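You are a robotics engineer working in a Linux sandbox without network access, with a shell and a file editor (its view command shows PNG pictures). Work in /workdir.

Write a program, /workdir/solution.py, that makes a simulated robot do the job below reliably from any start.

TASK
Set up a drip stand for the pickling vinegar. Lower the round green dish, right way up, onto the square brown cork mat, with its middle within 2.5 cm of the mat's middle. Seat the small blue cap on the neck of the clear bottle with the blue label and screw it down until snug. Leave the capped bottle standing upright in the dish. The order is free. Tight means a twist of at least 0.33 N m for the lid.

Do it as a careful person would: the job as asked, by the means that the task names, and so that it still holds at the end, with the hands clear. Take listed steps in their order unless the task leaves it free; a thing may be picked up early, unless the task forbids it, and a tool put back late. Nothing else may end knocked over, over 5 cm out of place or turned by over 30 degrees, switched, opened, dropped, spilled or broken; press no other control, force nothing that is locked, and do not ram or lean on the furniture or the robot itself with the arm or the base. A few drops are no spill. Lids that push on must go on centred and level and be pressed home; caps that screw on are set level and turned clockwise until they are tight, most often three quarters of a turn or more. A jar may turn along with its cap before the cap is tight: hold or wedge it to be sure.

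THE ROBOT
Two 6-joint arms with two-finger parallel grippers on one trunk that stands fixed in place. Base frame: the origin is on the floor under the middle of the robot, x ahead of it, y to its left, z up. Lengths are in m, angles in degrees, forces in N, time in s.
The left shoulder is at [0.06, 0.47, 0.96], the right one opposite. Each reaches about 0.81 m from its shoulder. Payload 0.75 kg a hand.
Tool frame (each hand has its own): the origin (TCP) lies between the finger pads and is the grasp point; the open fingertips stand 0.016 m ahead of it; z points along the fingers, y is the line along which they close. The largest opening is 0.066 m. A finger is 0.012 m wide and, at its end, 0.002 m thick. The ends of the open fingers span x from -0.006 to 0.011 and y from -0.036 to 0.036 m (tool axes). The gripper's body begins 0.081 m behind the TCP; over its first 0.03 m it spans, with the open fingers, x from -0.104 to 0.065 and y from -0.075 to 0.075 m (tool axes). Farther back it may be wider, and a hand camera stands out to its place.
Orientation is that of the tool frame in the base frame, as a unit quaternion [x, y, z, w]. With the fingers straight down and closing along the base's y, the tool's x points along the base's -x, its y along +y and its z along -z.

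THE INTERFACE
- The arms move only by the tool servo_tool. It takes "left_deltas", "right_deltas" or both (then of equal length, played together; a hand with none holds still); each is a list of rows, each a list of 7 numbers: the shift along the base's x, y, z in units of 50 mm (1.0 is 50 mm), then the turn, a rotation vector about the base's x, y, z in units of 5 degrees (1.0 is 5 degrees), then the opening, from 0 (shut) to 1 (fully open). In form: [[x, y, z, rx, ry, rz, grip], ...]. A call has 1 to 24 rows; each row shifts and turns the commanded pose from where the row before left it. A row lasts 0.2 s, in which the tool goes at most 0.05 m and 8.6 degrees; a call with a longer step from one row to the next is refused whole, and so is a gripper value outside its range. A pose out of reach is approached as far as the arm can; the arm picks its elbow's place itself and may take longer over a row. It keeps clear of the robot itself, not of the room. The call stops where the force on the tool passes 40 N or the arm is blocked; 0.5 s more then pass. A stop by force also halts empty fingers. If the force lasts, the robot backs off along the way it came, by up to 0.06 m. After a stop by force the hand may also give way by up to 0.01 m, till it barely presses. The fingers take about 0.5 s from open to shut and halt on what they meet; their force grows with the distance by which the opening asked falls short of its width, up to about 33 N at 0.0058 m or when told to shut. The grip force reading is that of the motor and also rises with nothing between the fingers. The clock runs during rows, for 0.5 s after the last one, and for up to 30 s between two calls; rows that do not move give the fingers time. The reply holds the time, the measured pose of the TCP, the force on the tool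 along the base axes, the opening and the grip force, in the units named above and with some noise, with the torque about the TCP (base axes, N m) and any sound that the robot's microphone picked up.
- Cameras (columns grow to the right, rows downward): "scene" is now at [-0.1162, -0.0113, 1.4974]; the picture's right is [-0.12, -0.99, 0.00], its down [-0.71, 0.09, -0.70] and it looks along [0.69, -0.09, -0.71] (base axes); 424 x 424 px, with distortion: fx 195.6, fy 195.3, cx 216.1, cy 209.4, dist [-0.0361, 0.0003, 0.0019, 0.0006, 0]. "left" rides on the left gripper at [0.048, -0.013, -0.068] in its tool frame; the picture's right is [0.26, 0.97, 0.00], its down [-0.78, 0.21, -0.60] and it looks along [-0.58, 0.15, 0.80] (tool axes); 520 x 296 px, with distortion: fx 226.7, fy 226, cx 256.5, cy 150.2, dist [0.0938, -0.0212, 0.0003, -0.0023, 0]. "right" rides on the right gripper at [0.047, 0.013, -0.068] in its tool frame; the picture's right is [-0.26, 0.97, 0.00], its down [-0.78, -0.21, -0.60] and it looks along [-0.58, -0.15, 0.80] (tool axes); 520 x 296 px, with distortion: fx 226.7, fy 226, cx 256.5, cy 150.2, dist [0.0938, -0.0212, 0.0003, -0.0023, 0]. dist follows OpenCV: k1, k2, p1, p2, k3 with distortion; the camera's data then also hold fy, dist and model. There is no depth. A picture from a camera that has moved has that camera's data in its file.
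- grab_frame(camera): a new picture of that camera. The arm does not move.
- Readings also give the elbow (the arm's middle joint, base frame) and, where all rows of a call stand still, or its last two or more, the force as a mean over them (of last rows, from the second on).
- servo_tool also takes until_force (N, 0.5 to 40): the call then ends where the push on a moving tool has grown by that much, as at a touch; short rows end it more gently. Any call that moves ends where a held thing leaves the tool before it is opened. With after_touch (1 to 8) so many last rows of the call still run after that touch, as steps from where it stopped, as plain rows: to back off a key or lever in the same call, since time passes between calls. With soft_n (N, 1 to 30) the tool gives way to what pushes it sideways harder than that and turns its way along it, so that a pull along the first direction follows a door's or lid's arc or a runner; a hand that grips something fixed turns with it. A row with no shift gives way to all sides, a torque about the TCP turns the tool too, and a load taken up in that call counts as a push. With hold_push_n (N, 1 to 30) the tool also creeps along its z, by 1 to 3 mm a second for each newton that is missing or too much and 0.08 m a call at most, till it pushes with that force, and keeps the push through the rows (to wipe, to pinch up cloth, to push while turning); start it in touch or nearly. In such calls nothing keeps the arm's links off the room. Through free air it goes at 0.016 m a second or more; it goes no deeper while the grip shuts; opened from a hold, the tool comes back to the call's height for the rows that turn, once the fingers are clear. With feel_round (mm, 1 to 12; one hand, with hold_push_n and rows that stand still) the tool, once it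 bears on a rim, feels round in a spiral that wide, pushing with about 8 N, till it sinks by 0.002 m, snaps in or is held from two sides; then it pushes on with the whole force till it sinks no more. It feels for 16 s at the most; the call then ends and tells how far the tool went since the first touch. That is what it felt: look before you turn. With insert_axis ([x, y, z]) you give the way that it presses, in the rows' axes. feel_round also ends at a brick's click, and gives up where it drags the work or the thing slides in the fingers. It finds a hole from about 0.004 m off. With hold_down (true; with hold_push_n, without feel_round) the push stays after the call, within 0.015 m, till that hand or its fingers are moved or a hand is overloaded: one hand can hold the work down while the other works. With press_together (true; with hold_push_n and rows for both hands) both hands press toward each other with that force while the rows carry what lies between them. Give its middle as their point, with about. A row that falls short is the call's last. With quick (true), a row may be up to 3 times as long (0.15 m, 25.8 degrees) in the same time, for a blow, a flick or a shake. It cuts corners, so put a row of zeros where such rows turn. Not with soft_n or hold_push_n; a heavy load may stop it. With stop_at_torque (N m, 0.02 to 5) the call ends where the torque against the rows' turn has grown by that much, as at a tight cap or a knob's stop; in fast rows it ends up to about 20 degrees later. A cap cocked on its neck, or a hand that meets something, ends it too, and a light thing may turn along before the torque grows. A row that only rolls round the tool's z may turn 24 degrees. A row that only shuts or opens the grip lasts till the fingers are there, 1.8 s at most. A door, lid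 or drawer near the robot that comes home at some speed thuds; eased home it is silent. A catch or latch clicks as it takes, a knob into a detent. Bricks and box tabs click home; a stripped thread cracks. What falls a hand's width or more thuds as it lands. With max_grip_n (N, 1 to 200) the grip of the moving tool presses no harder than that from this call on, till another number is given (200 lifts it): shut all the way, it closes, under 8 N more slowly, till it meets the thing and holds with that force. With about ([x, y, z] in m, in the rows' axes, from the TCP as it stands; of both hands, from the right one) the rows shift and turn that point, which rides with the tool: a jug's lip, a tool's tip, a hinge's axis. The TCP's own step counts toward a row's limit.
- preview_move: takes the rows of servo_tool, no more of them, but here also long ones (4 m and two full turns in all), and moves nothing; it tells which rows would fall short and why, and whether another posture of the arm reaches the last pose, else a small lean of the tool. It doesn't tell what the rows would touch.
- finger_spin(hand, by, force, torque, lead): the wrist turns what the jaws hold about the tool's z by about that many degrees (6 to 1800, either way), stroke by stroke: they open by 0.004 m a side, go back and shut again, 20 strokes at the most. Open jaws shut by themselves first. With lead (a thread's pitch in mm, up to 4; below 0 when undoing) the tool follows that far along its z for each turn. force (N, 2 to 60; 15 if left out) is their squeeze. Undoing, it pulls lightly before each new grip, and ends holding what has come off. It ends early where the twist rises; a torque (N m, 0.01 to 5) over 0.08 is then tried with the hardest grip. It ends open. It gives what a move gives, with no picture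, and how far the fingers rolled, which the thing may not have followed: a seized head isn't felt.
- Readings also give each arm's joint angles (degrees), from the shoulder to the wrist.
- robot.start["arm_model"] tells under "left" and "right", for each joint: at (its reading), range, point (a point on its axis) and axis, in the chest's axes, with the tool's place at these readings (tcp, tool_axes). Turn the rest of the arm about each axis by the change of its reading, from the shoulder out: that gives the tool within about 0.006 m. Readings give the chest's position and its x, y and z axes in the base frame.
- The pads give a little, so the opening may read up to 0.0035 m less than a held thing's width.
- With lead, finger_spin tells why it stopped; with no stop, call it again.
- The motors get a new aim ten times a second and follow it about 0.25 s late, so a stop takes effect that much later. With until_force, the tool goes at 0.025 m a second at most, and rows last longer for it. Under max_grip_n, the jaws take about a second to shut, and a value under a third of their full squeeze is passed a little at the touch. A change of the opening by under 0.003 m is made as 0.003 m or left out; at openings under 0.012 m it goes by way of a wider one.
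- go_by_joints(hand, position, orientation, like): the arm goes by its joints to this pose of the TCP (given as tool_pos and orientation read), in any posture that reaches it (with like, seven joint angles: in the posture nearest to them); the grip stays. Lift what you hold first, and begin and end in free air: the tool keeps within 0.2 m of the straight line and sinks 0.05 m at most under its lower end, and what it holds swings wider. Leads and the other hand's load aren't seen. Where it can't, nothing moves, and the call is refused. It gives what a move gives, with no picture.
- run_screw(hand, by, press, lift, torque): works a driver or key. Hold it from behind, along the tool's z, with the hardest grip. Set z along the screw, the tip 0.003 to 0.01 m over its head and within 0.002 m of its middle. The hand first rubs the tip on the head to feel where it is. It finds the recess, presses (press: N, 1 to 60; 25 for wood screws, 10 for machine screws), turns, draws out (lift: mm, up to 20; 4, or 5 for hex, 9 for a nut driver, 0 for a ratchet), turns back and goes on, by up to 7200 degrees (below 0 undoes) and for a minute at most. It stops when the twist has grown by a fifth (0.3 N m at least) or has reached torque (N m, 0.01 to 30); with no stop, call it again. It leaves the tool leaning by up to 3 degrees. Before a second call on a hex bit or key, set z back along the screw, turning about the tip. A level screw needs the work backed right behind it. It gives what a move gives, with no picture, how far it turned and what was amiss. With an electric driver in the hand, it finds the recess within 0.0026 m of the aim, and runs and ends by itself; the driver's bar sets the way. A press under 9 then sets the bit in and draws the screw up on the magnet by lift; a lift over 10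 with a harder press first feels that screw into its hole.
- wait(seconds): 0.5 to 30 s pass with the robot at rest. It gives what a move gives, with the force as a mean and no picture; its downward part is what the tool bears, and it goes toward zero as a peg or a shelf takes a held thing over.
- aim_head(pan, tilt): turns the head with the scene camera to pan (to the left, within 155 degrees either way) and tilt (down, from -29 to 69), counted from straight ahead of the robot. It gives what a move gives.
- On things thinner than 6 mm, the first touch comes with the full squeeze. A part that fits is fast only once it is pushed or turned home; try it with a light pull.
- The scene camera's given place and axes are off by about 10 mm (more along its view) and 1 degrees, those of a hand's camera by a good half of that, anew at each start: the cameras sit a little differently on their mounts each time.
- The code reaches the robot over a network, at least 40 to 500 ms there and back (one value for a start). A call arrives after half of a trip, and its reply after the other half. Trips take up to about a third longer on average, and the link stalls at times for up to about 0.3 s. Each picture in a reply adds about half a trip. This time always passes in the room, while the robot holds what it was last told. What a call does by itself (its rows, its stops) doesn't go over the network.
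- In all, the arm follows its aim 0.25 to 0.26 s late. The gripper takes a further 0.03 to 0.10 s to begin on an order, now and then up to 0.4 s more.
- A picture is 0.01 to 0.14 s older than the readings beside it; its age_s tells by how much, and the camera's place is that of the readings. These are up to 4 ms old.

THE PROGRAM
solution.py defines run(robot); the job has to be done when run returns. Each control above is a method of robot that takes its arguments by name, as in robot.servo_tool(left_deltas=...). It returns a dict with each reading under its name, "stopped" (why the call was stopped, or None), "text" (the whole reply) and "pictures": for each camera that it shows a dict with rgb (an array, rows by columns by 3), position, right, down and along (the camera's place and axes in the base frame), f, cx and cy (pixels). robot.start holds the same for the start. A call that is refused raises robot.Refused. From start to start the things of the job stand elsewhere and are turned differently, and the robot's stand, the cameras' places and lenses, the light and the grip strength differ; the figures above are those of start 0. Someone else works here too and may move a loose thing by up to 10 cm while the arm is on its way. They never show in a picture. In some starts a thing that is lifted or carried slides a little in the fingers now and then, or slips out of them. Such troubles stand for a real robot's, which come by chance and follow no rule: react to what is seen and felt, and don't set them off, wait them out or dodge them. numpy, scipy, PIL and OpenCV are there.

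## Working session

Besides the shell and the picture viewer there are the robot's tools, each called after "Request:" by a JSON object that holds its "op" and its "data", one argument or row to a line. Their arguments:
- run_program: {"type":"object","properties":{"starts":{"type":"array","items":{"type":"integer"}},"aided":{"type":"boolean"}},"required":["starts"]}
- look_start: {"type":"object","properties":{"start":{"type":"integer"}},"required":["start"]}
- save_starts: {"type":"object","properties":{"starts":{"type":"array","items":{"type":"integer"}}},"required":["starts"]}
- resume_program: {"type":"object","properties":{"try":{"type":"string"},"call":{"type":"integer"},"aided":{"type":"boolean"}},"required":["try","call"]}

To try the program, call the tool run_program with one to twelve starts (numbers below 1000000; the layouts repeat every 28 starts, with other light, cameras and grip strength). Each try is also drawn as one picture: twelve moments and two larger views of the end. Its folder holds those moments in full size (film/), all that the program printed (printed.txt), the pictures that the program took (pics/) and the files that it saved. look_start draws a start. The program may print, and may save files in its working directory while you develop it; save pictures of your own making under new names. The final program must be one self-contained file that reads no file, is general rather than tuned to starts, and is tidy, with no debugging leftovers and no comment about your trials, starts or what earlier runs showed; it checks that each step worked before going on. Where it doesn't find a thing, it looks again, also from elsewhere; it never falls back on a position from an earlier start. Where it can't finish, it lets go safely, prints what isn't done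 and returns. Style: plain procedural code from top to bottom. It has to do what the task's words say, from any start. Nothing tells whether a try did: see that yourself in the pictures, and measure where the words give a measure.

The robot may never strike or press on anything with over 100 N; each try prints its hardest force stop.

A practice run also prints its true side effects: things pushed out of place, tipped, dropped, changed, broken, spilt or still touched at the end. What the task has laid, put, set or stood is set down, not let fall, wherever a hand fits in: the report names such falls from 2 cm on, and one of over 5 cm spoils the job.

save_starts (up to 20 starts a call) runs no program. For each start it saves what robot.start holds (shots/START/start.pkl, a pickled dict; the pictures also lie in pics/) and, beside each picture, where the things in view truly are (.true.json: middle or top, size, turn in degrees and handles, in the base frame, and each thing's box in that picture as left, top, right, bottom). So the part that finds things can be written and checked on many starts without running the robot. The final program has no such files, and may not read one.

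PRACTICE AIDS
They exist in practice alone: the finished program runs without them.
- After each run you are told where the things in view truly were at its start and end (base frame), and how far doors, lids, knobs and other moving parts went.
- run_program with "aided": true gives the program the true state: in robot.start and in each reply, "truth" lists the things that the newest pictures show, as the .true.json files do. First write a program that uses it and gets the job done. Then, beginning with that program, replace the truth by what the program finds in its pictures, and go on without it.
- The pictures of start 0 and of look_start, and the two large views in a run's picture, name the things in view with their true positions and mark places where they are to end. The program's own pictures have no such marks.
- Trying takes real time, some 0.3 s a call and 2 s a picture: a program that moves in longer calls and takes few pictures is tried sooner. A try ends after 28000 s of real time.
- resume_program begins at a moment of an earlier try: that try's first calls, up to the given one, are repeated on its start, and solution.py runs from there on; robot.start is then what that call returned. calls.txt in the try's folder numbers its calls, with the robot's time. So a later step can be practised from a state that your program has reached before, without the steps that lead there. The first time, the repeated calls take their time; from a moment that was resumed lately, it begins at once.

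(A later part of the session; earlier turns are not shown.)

View /workdir/pics/s0.png

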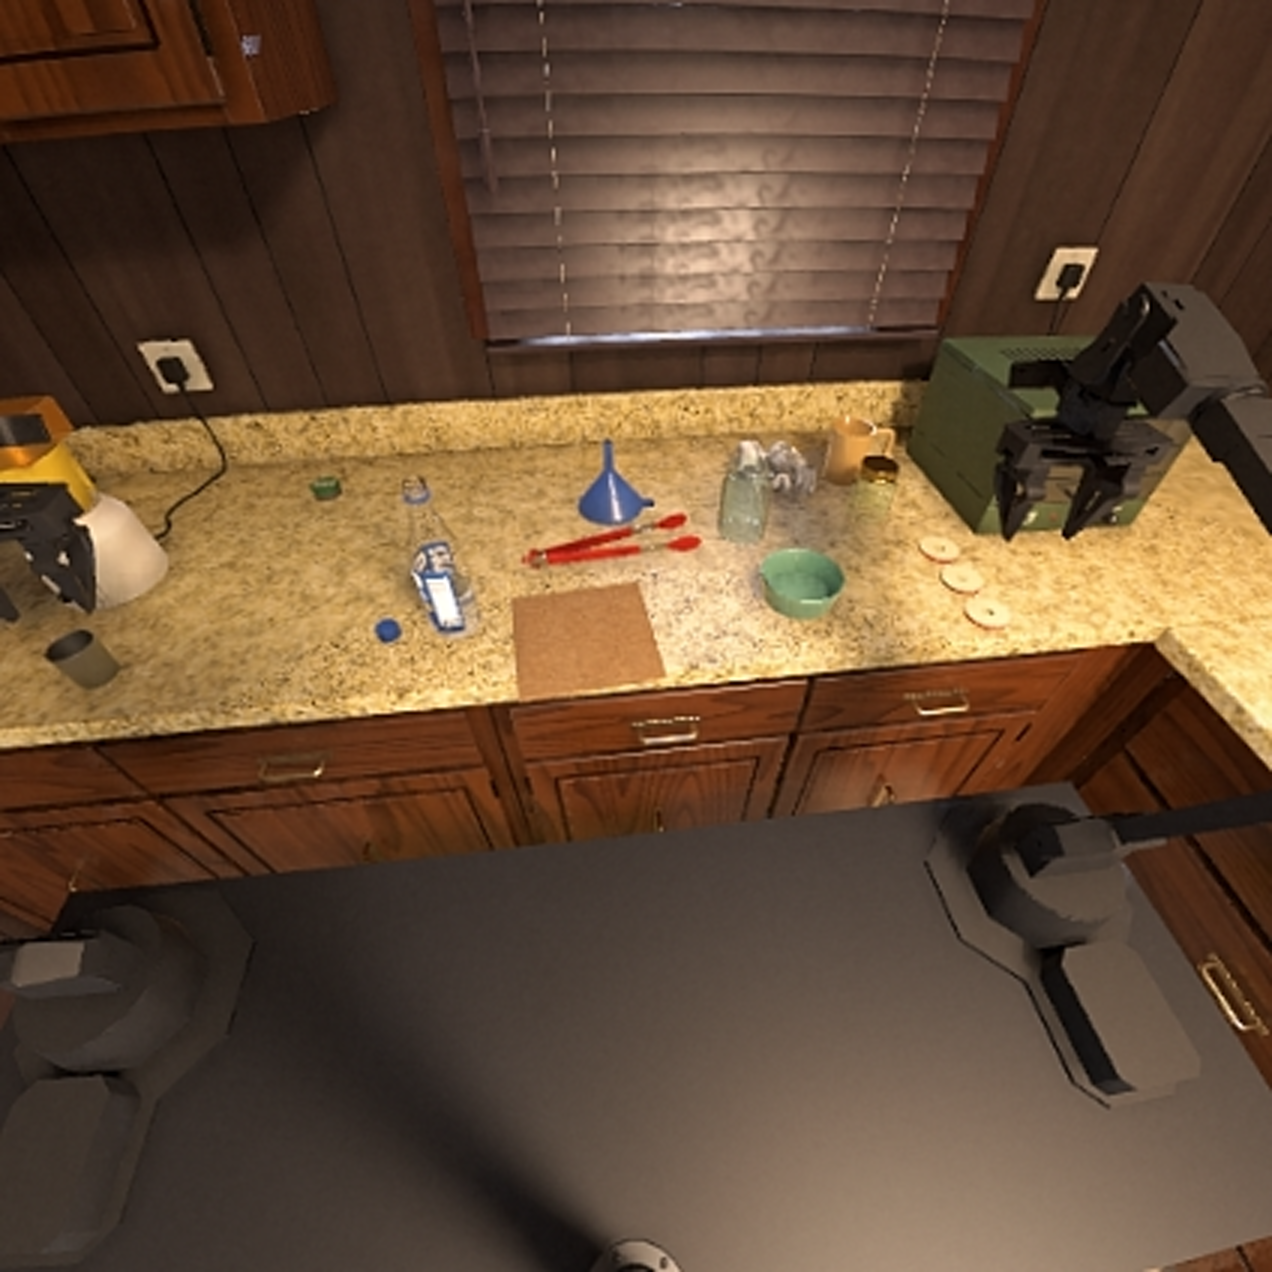

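View /workdir/pics/mont0.png

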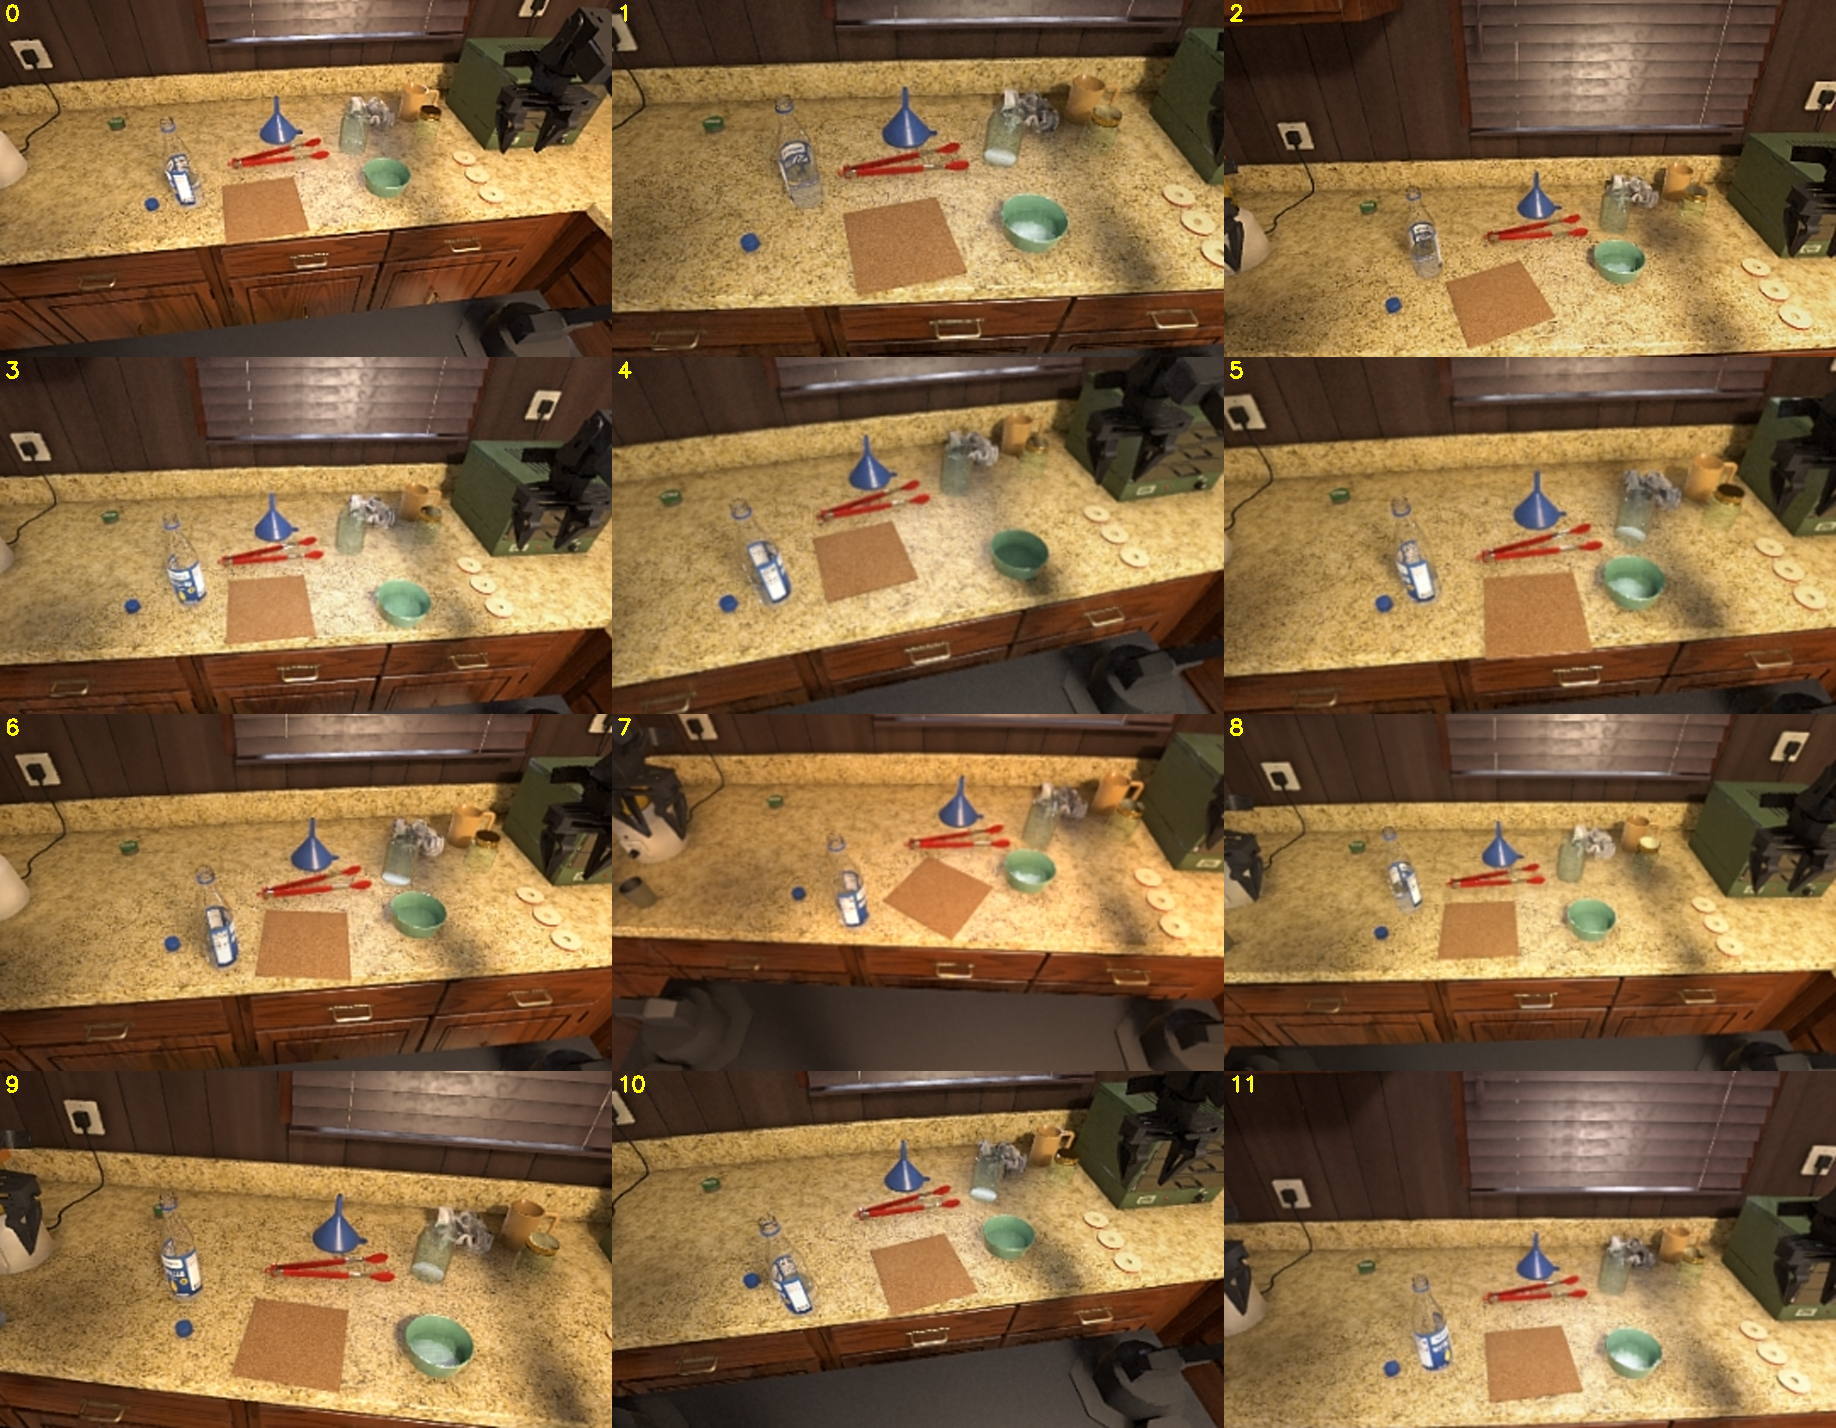

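View /workdir/pics/mont1.png

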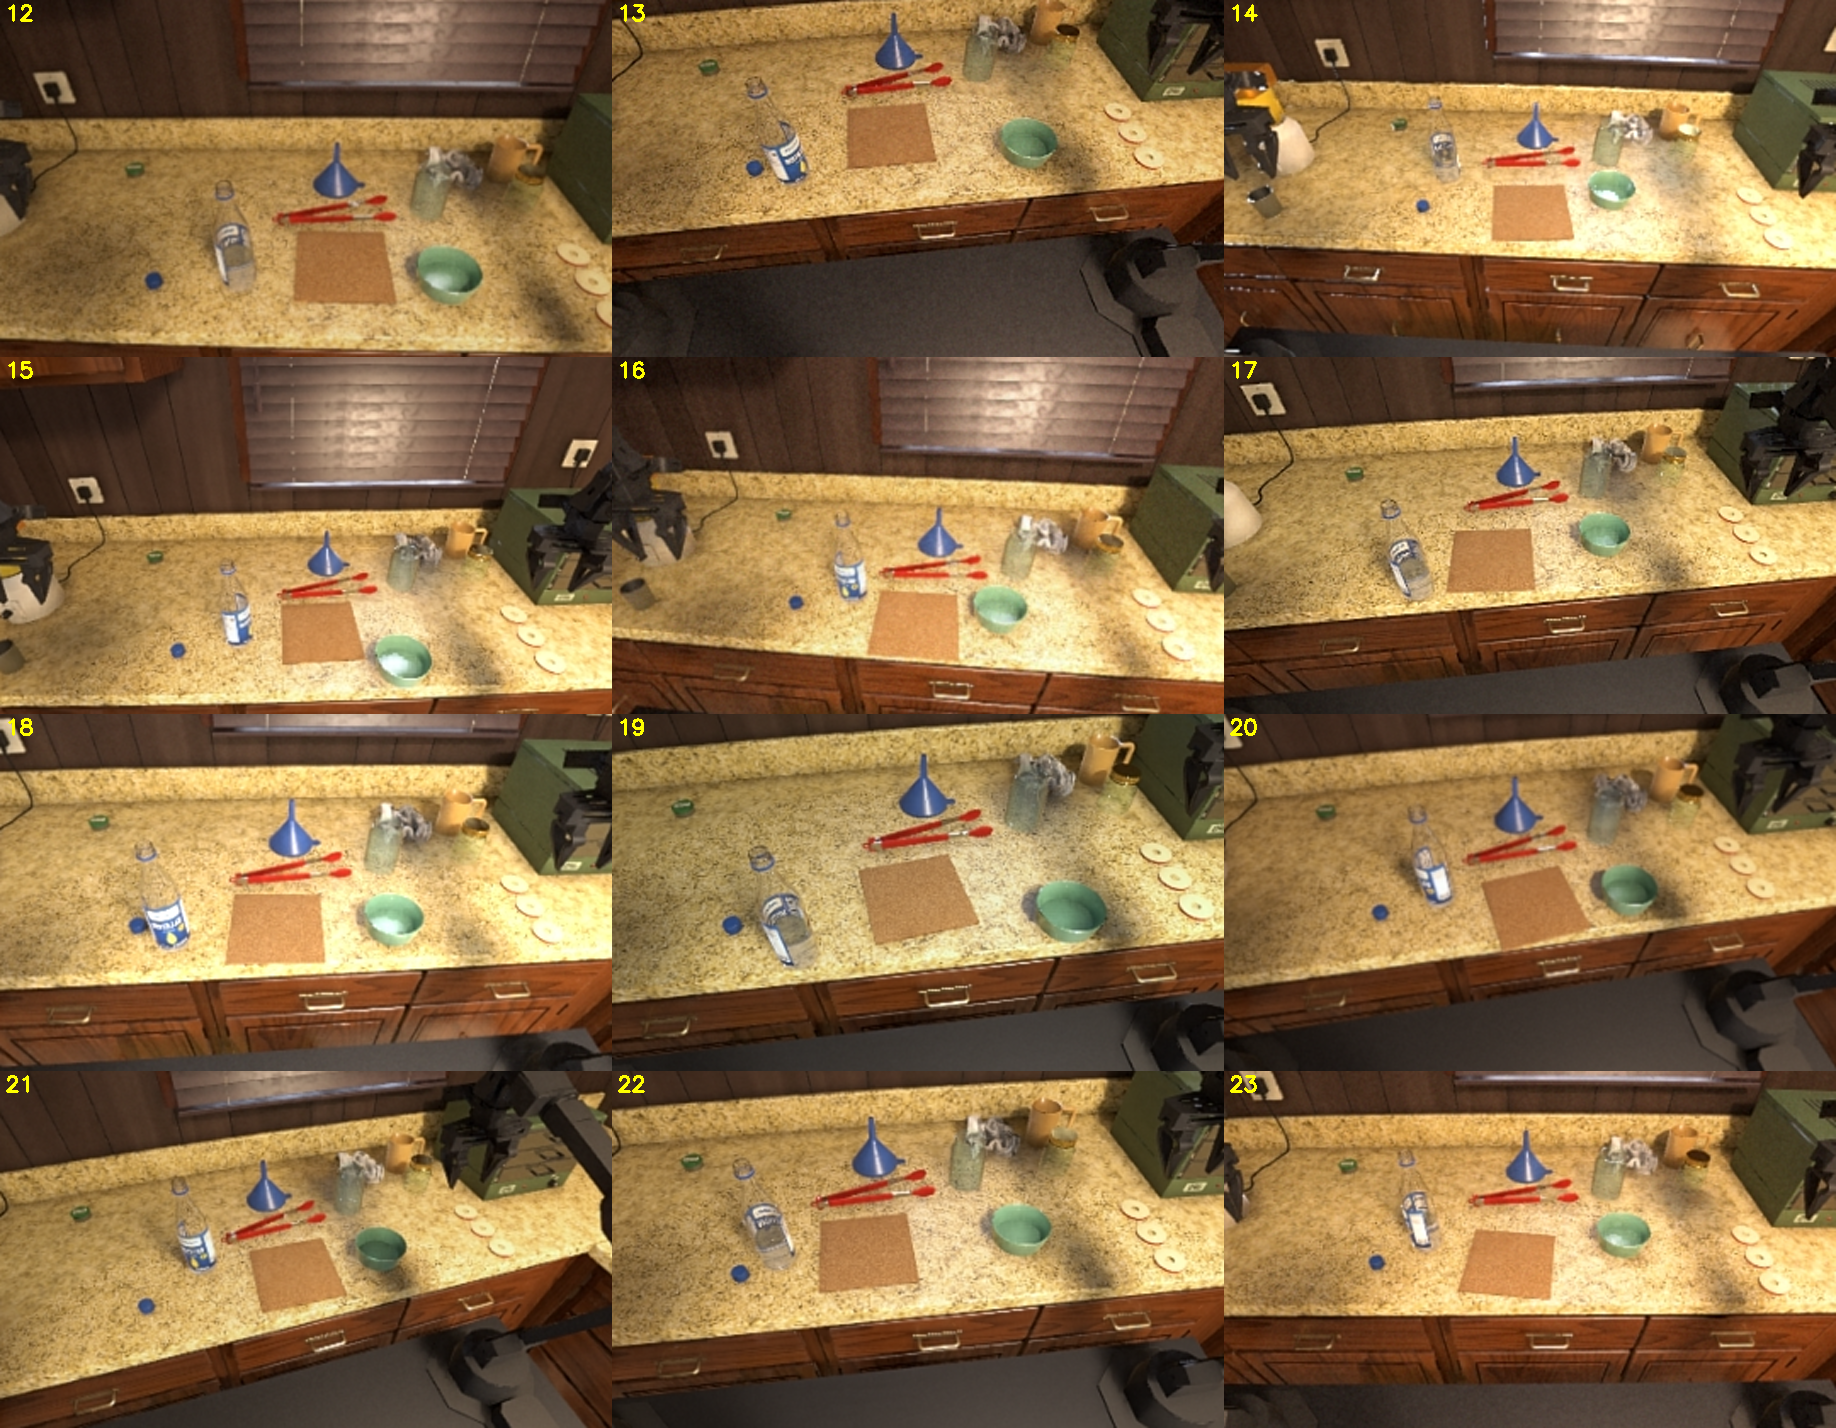

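```bash
cd /workdir; cat > solution.py <<'E'
import numpy as np, pickle
from scipy.spatial.transform import Rotation as Rot
LOG=[]
def run(robot):
    st={'r':robot.start}
    LOG.append(('start',{},robot.start))
    def call(name,**kw):
        r=getattr(robot,name)(**kw); st['r']=r; LOG.append((name,kw,r)); return r
    def pose(h):
        r=st['r']; return np.array(r[h+'_tool_pos']),Rot.from_quat(r[h+'_orientation'])
    cmd={h:pose(h) for h in('left','right')}
    def move(h,p,R,g=1.0):
        p0,R0=cmd[h]; d=np.array(p)-p0; w=(R*R0.inv()).as_rotvec(degrees=True)
        n=int(max(1,np.ceil(np.linalg.norm(d)/0.03),np.ceil(np.linalg.norm(w)/7)))
        rows=[list(d/n/0.05)+list(w/n/5)+[g]]*n
        while rows:
            r=call('servo_tool',**{h+'_deltas':rows[:24]}); rows=rows[24:]
        cmd[h]=(np.array(p),R)
        q,S=pose(h)
        print(h,'err',np.round((q-p)*1000,1),np.round((S*R.inv()).as_rotvec(degrees=True),2),r['stopped'],list(r['pictures']),r[h+'_ft_force'],r[h+'_joint angles'])
        return r
    def ori(yaw,pitch):
        return Rot.from_euler('z',yaw,degrees=True)*Rot.from_euler('y',180-pitch,degrees=True)
    T={}
    for o in robot.start['truth']:
        if 'centre' in o and not(o['name']=='lid' and o['size'][0]>0.04): T[o['name']]=np.array(o['centre'])
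    print(T)
    b=T['condiment bottle']; c=T['lid']; d=T['nut dish']; m=T['cork trivet']
    r=move('left',[0.3,0.47,1.2],ori(0,0)); print(r['text']); print(r.keys())
    r=call('grab_frame',camera='left'); print(r['text']); print(r.keys())
    r=call('wait',seconds=1); print(r['text'])
    r=move('left',[0.3,0.47,1.2],ori(0,0))
    r=move('left',[0.3,0.47,1.2],ori(0,0))
    move('left',[c[0]-0.1,c[1]+0.07,1.1],ori(-30,0)); call('grab_frame',camera='left')
    move('left',[c[0]-0.06,c[1]+0.05,1.0],ori(-30,0)); call('grab_frame',camera='left')
    move('left',[c[0]-0.1,c[1]+0.07,1.2],ori(-30,0)); call('grab_frame',camera='left')
    move('left',[b[0]-0.1,b[1]+0.08,1.2],ori(-40,0)); call('grab_frame',camera='left')
    move('left',[b[0]-0.04,b[1]+0.03,1.18],ori(-40,10)); call('grab_frame',camera='left')
    move('left',[b[0]-0.15,b[1]+0.12,1.2],ori(-40,30)); call('grab_frame',camera='left')
    move('left',[b[0]-0.15,b[1]+0.12,1.1],ori(-40,50)); call('grab_frame',camera='left')
    move('right',[d[0]-0.1,d[1]-0.05,1.1],ori(20,0)); call('grab_frame',camera='right')
    move('right',[d[0]-0.06,d[1]-0.03,1.02],ori(20,0)); call('grab_frame',camera='right')
    move('right',[m[0]-0.1,m[1]-0.15,1.1],ori(50,0)); call('grab_frame',camera='right')
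    move('right',[m[0]-0.1,m[1]-0.1,1.1],ori(55,45)); call('grab_frame',camera='right')
    move('right',[b[0]-0.12,b[1]-0.18,1.05],ori(57,60)); call('grab_frame',camera='right')
    move('right',[b[0]-0.08,b[1]-0.12,1.07],ori(57,75)); call('grab_frame',camera='right')
    move('right',[b[0]-0.06,b[1]-0.09,1.08],ori(57,90)); call('grab_frame',camera='right')
    call('grab_frame',camera='scene')
    r=call('aim_head',pan=15,tilt=35); print(r['text'],list(r['pictures']))
    call('grab_frame',camera='scene')
    pickle.dump(LOG,open('log.pkl','wb'))
E
```

```text
(no output)
```

Request:
{"op": "run_program", "data": {
  "starts": [0],
  "aided": true
}}

```text
start 0: the program ran to its end; ended at 44 s after 36 calls; force stops 0; side effects: none; picture: runs/003_start0/film.png
truly, at the start (base frame, m): nut dish middle [0.483, -0.318, 0.93], turned -47.0 degrees; cork trivet middle [0.432, 0.001, 0.913], turned 5.0 degrees; condiment bottle middle [0.477, 0.176, 1.026], turned -175.0 degrees; nut dish top [0.483, -0.318, 0.914], turned -47.0 degrees; apple ring middle [0.41, -0.58, 0.913], turned -90.0 degrees; popping corn cup middle [0.44, 0.65, 0.94], turned -90.0 degrees; apple ring middle [0.485, -0.58, 0.913], turned -90.0 degrees; lid middle [0.47, 0.27, 0.919], turned -90.0 degrees; apple ring middle [0.56, -0.58, 0.913], turned -90.0 degrees; lid middle [0.675, -0.5, 0.999], turned -90.0 degrees; popper switch middle [0.563, 0.73, 0.954], turned to 0.0 degrees (shut 0.0, open 60.0); screw-top jelly jar middle [0.675, -0.5, 0.956], turned -90.0 degrees; pint canning jar middle [0.645, -0.27, 0.971], turned -90.0 degrees
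truly, at the end (base frame, m): nut dish middle [0.483, -0.318, 0.93], turned -47.0 degrees; cork trivet middle [0.432, 0.001, 0.913], turned 5.0 degrees; condiment bottle middle [0.477, 0.176, 1.026], turned -175.0 degrees; nut dish top [0.483, -0.318, 0.914], turned -47.0 degrees; lid middle [0.47, 0.27, 0.919], turned -90.0 degrees; tongs middle [0.631, -0.054, 0.925], turned -80.0 degrees; funnel middle [0.745, -0.07, 0.972], turned -90.0 degrees; window cabinet left drawer middle [0.563, -0.106, 0.756], slid to 0.0 (shut 0.0, open 0.368); popping corn cup middle [0.44, 0.65, 0.94], turned -90.0 degrees; pint canning jar middle [0.645, -0.27, 0.971], turned -90.0 degrees; jar cabinet right drawer middle [0.562, 0.424, 0.755], slid to 0.0 (shut 0.0, open 0.368)
truly, parts that move: popper switch turns from 0 (shut) to 60 (open) degrees: 0 at the start, 0 to 0 on the way, 0 at the end; jar cabinet right drawer slides from 0 (shut) to 368 (open) mm: 0 at the start, 0 to 0 on the way, 0 at the end; window cabinet right drawer slides from 0 (shut) to 368 (open) mm: 0 at the start, 0 to 0 on the way, 0 at the end; window cabinet left drawer slides from 0 (shut) to 368 (open) mm: 0 at the start, 0 to 0 on the way, 0 at the end
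-0.1, 116.6, -0.3]
left err [-1.9  0.8 -1.1] [ 0.11 -0.11 -0.11] None [] [-7.6, -0.6, -10.1] [-0.1, -16.9, 0.0, 80.3, -0.1, 116.6, -0.3]
left err [ 0.5 -0.2  2. ] [0.03 0.11 0.45] None [] [-1.4, 1.7, 3.0] [22.8, -3.7, 0.0, 86.4, -0.1, 97.5, -6.9]
left err [-1.2  0.5  4.9] [-0.17 -0.19 -0.13] None [] [3.3, -0.7, 7.1] [23.2, 4.5, 0.0, 95.1, 0.1, 80.2, -7.0]
left err [-3.1 -0.7 -0.8] [-0.08  0.14 -0.27] None [] [-14.0, 5.0, -16.6] [23.0, 1.9, 0.0, 60.1, 0.1, 118.2, -7.1]
left err [-2.3  1.9  0. ] [-0.1   0.4   0.48] None [] [-16.1, 11.6, -20.8] [33.8, 13.5, 0.0, 43.9, 0.3, 123.0, -5.5]
left err [-1.3  3.2 -3.9] [0.74 0.83 0.37] None [] [-18.7, 13.6, -18.4] [34.4, 23.5, 0.0, 33.9, 0.8, 113.8, -5.0]
left err [ 1.2 -3.9 -5.6] [ 0.42  0.85 -0.19] None [] [6.9, -7.3, 11.8] [30.6, -21.4, 0.0, 90.3, 4.8, 82.4, -9.0]
left err [-0.9 -2.1 -1.4] [ 0.53  0.99 -0.21] None [] [8.2, -5.7, 6.9] [27.4, -36.2, 0.0, 127.6, 14.9, 41.4, -19.8]
right err [-3.1 -1.  -2.9] [-0.17  0.32 -0.55] None [] [-13.4, -4.1, -7.8] [17.5, -3.9, 0.0, 87.5, 0.0, 96.9, -2.1]
right err [-1.4  0.4  4.6] [ 0.19 -0.43 -0.08] None [] [2.6, 0.6, 7.0] [18.7, 4.2, 0.0, 91.6, 0.0, 83.7, -1.2]
right err [-0.2 -2.4 -2.4] [-0.26  0.01 -0.46] None [] [-12.0, -16.6, -11.8] [49.6, 12.9, 0.0, 65.8, -0.1, 101.5, 0.0]
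right err [  3.5   2.1 -13.4] [-1.59  1.29  0.01] None [] [10.5, 14.8, 6.2] [52.9, -5.7, 0.0, 101.7, 2.4, 41.1, -3.3]
right err [-1.9 -2.8 -4.3] [-0.64  0.34 -0.13] None [] [-5.1, -11.2, -0.2] [57.8, 7.0, 0.0, 103.0, -3.8, 10.9, 4.1]
right err [-2.4 -1.7 -8.1] [-1.06  0.6  -0.02] None [] [-9.6, -14.4, -0.6] [57.7, 18.3, 0.0, 92.9, 8.2, -5.0, -8.1]
right err [ -2.5  -1.  -11. ] [-0.93  0.69  0.3 ] None [] [-10.5, -16.1, 1.4] [57.5, 26.6, 0.0, 88.6, 0.5, -24.0, -0.3]
t: 43.2
left_tool_pos: [0.3254, 0.2952, 1.0965]
left_orientation: [0.31, 0.855, -0.145, 0.39]
left_ft_force: [4.3, -2.2, 1.9]
left_moment: [0.07, 0.1, -0.04]
left_gripper_width: 0.0661
left_grasp_force: 0.1
left_joint angles: [27.2, -36.6, 0.0, 128.4, 15.3, 40.8, -20.0]
left_elbow: [-0.057, 0.53, 1.236]
right_tool_pos: [0.4152, 0.0862, 1.0709]
right_orientation: [-0.341, 0.625, 0.337, 0.616]
right_ft_force: [-10.6, -13.6, 1.0]
right_moment: [-0.06, 0.1, -0.02]
right_gripper_width: 0.0661
right_grasp_force: 0.2
right_joint angles: [57.5, 26.8, 0.0, 88.3, 0.4, -24.2, -0.3]
right_elbow: [0.1612, -0.311, 1.2011]
chest position: [-0.0001, -0.0, 0.96]
chest axes: [[1.0, 0.0, 0.0], [0.0, 1.0, 0.0], [0.0, 0.0, 1.0]]
head pan, tilt: [14.9, 35.0] []
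```

```bash
cd /workdir; ls runs/003_start0 runs/003_start0/*/ | head -80; head -c 5000 runs/003_start0/printed.txt; cat runs/003_start0/calls.txt | head
```

```text
runs/003_start0:
calls.txt
film
film.png
log.pkl
pics
printed.txt
solution.py

runs/003_start0/film/:
00_0s.png
01_6s.png
02_11s.png
03_16s.png
04_22s.png
05_28s.png
06_28s.png
07_33s.png
08_39s.png
09_41s.png
10_44s.png
11_44s.png

runs/003_start0/pics/:
000_left.json
000_left.png
000_right.json
000_right.png
000_scene.json
000_scene.png
002_left.json
002_left.png
008_left.json
008_left.png
010_left.json
010_left.png
013_left.json
013_left.png
015_left.json
015_left.png
018_left.json
018_left.png
020_left.json
020_left.png
023_left.json
023_left.png
025_right.json
025_right.png
027_right.json
027_right.png
030_right.json
030_right.png
033_right.json
033_right.png
035_right.json
035_right.png
037_right.json
037_right.png
040_right.json
040_right.png
041_scene.json
041_scene.png
043_scene.json
043_scene.png
{'nut dish': array([ 0.483, -0.318,  0.93 ]), 'cork trivet': array([0.432, 0.001, 0.913]), 'condiment bottle': array([0.477, 0.176, 1.026]), 'apple ring': array([ 0.56 , -0.58 ,  0.913]), 'popping corn cup': array([0.44, 0.65, 0.94]), 'lid': array([0.47 , 0.27 , 0.919]), 'popper switch': array([0.563, 0.73 , 0.954]), 'screw-top jelly jar': array([ 0.675, -0.5  ,  0.956]), 'pint canning jar': array([ 0.645, -0.27 ,  0.971])}
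left err [-2.5  0.6 -2.8] [ 0.11  0.11 -0.11] None [] [-10.2, -1.8, -13.3] [-0.1, -17.1, 0.0, 80.8, -0.1, 116.4, -0.3]
t: 1.1
left_tool_pos: [0.2975, 0.4706, 1.1972]
left_orientation: [0.001, 1.0, 0.001, -0.001]
left_ft_force: [-10.2, -1.8, -13.3]
left_moment: [0.05, -0.32, 0.05]
left_gripper_width: 0.0661
left_grasp_force: 0.1
left_joint angles: [-0.1, -17.1, 0.0, 80.8, -0.1, 116.4, -0.3]
left_elbow: [0.0289, 0.47, 1.2641]
right_tool_pos: [0.3001, -0.4703, 1.1585]
right_orientation: [0.0, 1.0, -0.001, -0.002]
right_ft_force: [-1.8, -0.9, -2.2]
right_moment: [0.11, -0.34, 0.02]
right_gripper_width: 0.0661
right_grasp_force: 0.0
right_joint angles: [0.0, -19.3, 0.0, 90.8, -0.1, 108.9, -0.1]
right_elbow: [0.0169, -0.47, 1.263]
left joints allow a turn about the tool's z of: [170.0, -170.0]
chest position: [-0.0001, -0.0, 0.96]
chest axes: [[1.0, 0.0, 0.0], [0.0, 1.0, 0.0], [0.0, 0.0, 1.0]]
head pan, tilt: [-7.1, 45.6]
dict_keys(['stopped', 'text', 't', 'left_tool_pos', 'left_orientation', 'left_ft_force', 'left_moment', 'left_gripper_width', 'left_grasp_force', 'left_joint angles', 'left_elbow', 'right_tool_pos', 'right_orientation', 'right_ft_force', 'right_moment', 'right_gripper_width', 'right_grasp_force', 'right_joint angles', 'right_elbow', "left joints allow a turn about the tool's z of", 'chest position', 'chest axes', 'head pan, tilt', 'truth', 'pictures'])
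taken
dict_keys(['stopped', 'text', 'taken', 'truth', 'pictures'])
t: 3.6
left_tool_pos: [0.298, 0.4708, 1.1986]
left_orientation: [0.001, 1.0, 0.001, 0.0]
left_ft_force: [-8.6, -0.6, -11.9]
left_mean force: [-8.67, -0.89, -13.17]
left_moment: [0.09, -0.35, 0.03]
left_gripper_width: 0.0661
left_grasp_force: 0.0
left_joint angles: [-0.1, -17.0, 0.0, 80.4, -0.1, 116.6, -0.3]
left_elbow: [0.0289, 0.47, 1.2641]
right_tool_pos: [0.3, -0.4703, 1.1586]
right_orientation: [0.0, 1.0, -0.001, -0.002]
right_ft_force: [-0.3, -0.7, -2.4]
right_mean force: [-0.99, -0.58, -1.73]
right_moment: [0.06, -0.25, -0.01]
right_gripper_width: 0.0661
right_grasp_force: 0.0
right_joint angles: [0.0, -19.3, 0.0, 90.7, -0.1, 108.9, -0.1]
right_elbow: [0.0169, -0.47, 1.263]
chest position: [-0.0001, -0.0, 0.96]
chest axes: [[1.0, 0.0, 0.0], [0.0, 1.0, 0.0], [0.0, 0.0, 1.0]]
head pan, tilt: [-7.1, 45.6]
left err [-1.9  0.8 -1.2] [ 0.11  0.   -0.11] None [] [-8.1, -0.9, -10.7] [-0.1, -16.9, 0.0, 80.4, -0.1, 116.6, -0.3]
left err [-1.9  0.8 -1.1] [ 0.11 -0.11 -0.11] None [] [-7.6, -0.6, -10.1] [-0.1, -16.9, 0.0, 80.3, -0.1, 116.6, -0.3]
left err [ 0.5 -0.2  2. ] [0.03 0.11 0.45] None [] [-1.4, 1.7, 3.0] [22.8, -3.7, 0.0, 86.4, -0.1, 97.5, -6.9]
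left err [-1.2  0.5  4.9] [-0.17 -0.19 -0.13] None [] [3.3, -0.7, 7.1] [23.2, 4.5, 0.0, 95.1, 0.1, 80.2, -7.0]
left err [-3.1 -0.7 -0.8] [-0.08  0.14 -0.27] None [] [-14.0, 5.0, -16.6] [23.0, 1.9, 0.0, 60.1, 0.1, 118.2, -7.1]
left err [-2.3  1.9  0. ] [-0.1   0.4   0.48] None [] [-16.1, 11.6, -20.8] [33.8, 13.5, 0.0, 43.9, 0.3, 123.0, -5.5]
left err [-1.3  3.2 -3.9] [0.74 0.83 0.37] None [] [-18.7, 13.6, -18.4] [34.4, 23.5, 0.0, 33.9, 0.8, 113.8, -5.0]
left err [ 1.2 -3.9 -5.6] [ 0.42  0.85 -0.19] None [] [6.9, -7.3, 11.8] [30.6, -21.4, 0.0, 90.3, 4.8, 82.4, -9.0]
left err [-0.9 -2.1 -1.4] [ 0.53  0.99 -0.21] None [] [8.2, -5.7, 6.9] [27.4, -36.2, 0.0, 127.6, 14.9, 41.4, -19.8]
right err [-3.1 -1.  -2.9] [-0.17  0.32 -0.55] None [] [-13.4, -4.1, -7.8] [17.5, -3.9, 0.0, 87.5, 0.0, 96.9, -2.1]
right err [-1.4  0.4  4.6] [ 0.19 -0.43 -0.08] None [] [2.6, 0.6, 7.0] [18.7, 4.2, 0.0, 91.6, 0.0, 83.7, -1.2]
right err [-0.2 -2.4 -2.4] [-0.26  0.01 -0.46] None [] [-12.0, -16.6, -11.8] [49.6, 12.9, 0.0, 65.8, -0.1, 101.5, 0.0]
right err [  3.5   2.1 -13.4] [-1.59  1.29  0.01] None [] [10.5, 14.8, 6.2] [52.9, -5.7, 0.0, 101.7, 2.4, 41.1, -3.3]
right err [-1.9 -2.8 -4.3] [-0.64  0.34 -0.13] None [] [-5.1, -11.2, -0.2] [57.8, 7.0, 0.0, 103.0, -3.8, 10.9, 4.1]
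right err [-2.4 -1.7 -8.1] [-1.06  0.6  -0.02] None [] [-9.6, -14.4, -0.6] [57.7, 18.3, 0.0, 92.9, 8.2, -5.0, -8.1]
right err [ -2.5  -1.  -11. ] [-0.93  0.69  0.3 ] None [] [-10.5, -16.1, 1.4] [57.5, 26.6, 0.0, 88.6, 0.5, -24.0, -0.3]
t: 43.2
left_tool_pos: [0.3254, 0.2952, 1.0965]
left_orientation: [0.31, 0.855, -0.145, 0.39]
left_ft_force: [4.3, -2.2, 1.9]
left_moment: [0.07, 0.1, -0.04]
left_gripper_width: 0.0661
left_grasp_force: 0.1
left_joint angles: [27.2, -36.6, 0.0, 128.4, 15.3, 40.8, -20.0]
left_elbow: [-0.057, 0.53, 1.236]
right_tool_pos: [0.4152, 0.0862, 1.0709]
right_orientation: [-0.341, 0.625, 0.337, 0.616]
right_ft_force: [-10.6, -13.6, 1.0]
right_moment: [-0.1 1.1 s servo_tool
2 1.5 s grab_frame
3 3.6 s wait
4 4.8 s servo_tool
5 5.8 s servo_tool
6 8.2 s servo_tool
7 8.6 s grab_frame
8 10.5 s servo_tool
9 10.9 s grab_frame
10 13.4 s servo_tool
```

View /workdir/runs/003_start0/film.png

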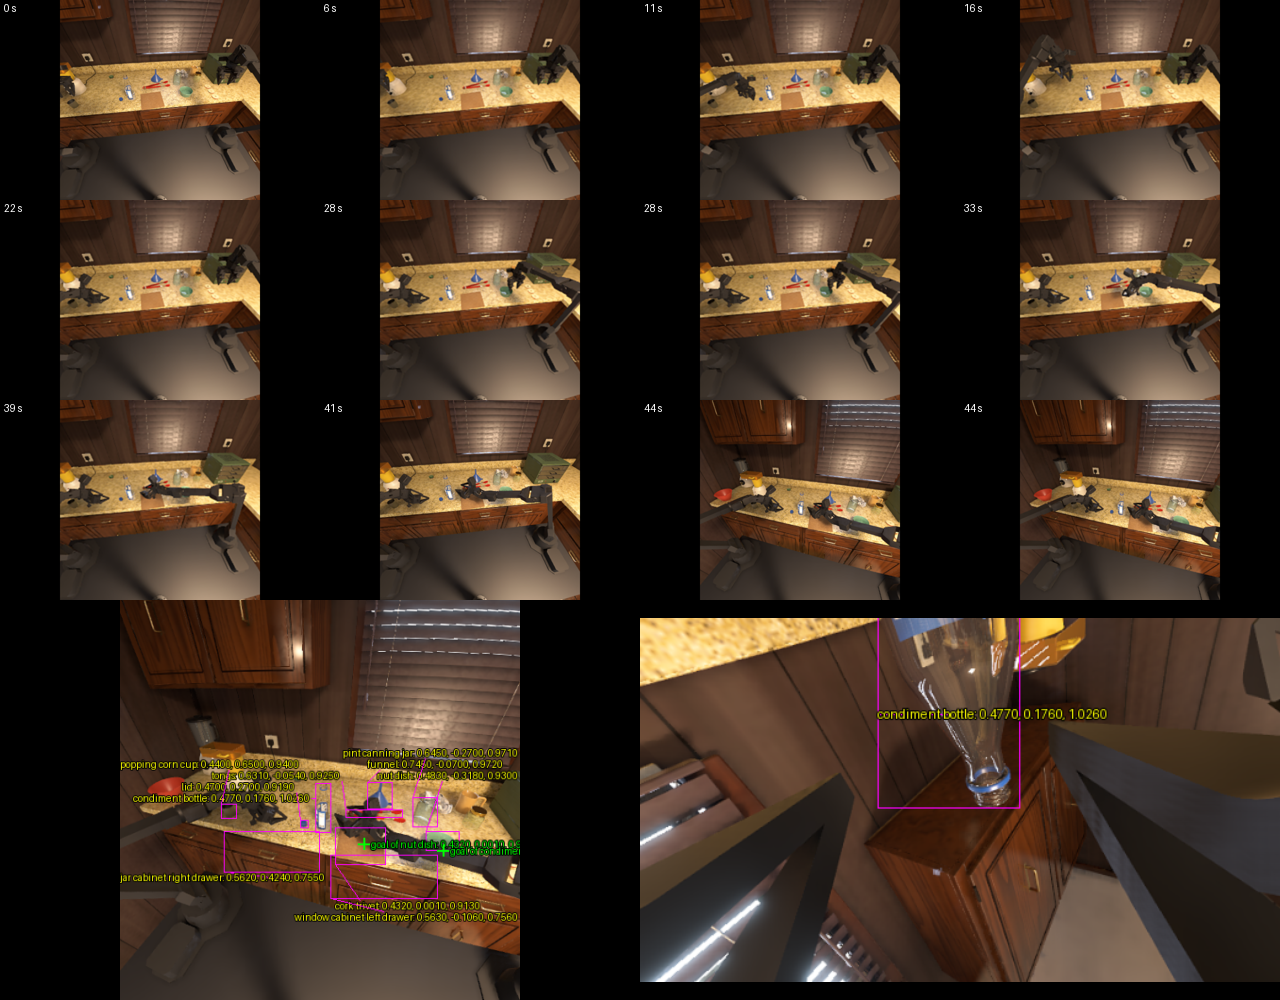

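```bash
cd /workdir; cat > sheet.py <<'E'
import sys,glob,cv2,numpy as np,os
# usage: sheet.py out cols scale files...
out=sys.argv[1]; cols=int(sys.argv[2]); sc=float(sys.argv[3]); ims=[]
for f in sys.argv[4:]:
    im=cv2.imread(f)
    if 'left' in os.path.basename(f) or 'right' in os.path.basename(f): im=im[::-1,::-1].copy()
    im=cv2.resize(im,None,fx=sc,fy=sc,interpolation=cv2.INTER_CUBIC if sc>1 else cv2.INTER_AREA)
    cv2.putText(im,os.path.basename(f)[:-4],(5,16),0,0.5,(0,255,255),1); ims.append(im)
h=max(i.shape[0] for i in ims); w=max(i.shape[1] for i in ims)
S=np.zeros((h*((len(ims)+cols-1)//cols),w*cols,3),np.uint8)
for k,i in enumerate(ims): S[k//cols*h:k//cols*h+i.shape[0],k%cols*w:k%cols*w+i.shape[1]]=i
cv2.imwrite(out,S)
E
python3 sheet.py pics/a.png 3 1.0 runs/003_start0/pics/0[0-4]*_left.png runs/003_start0/pics/0[2-4]*_right.png
```

```text
(no output)
```

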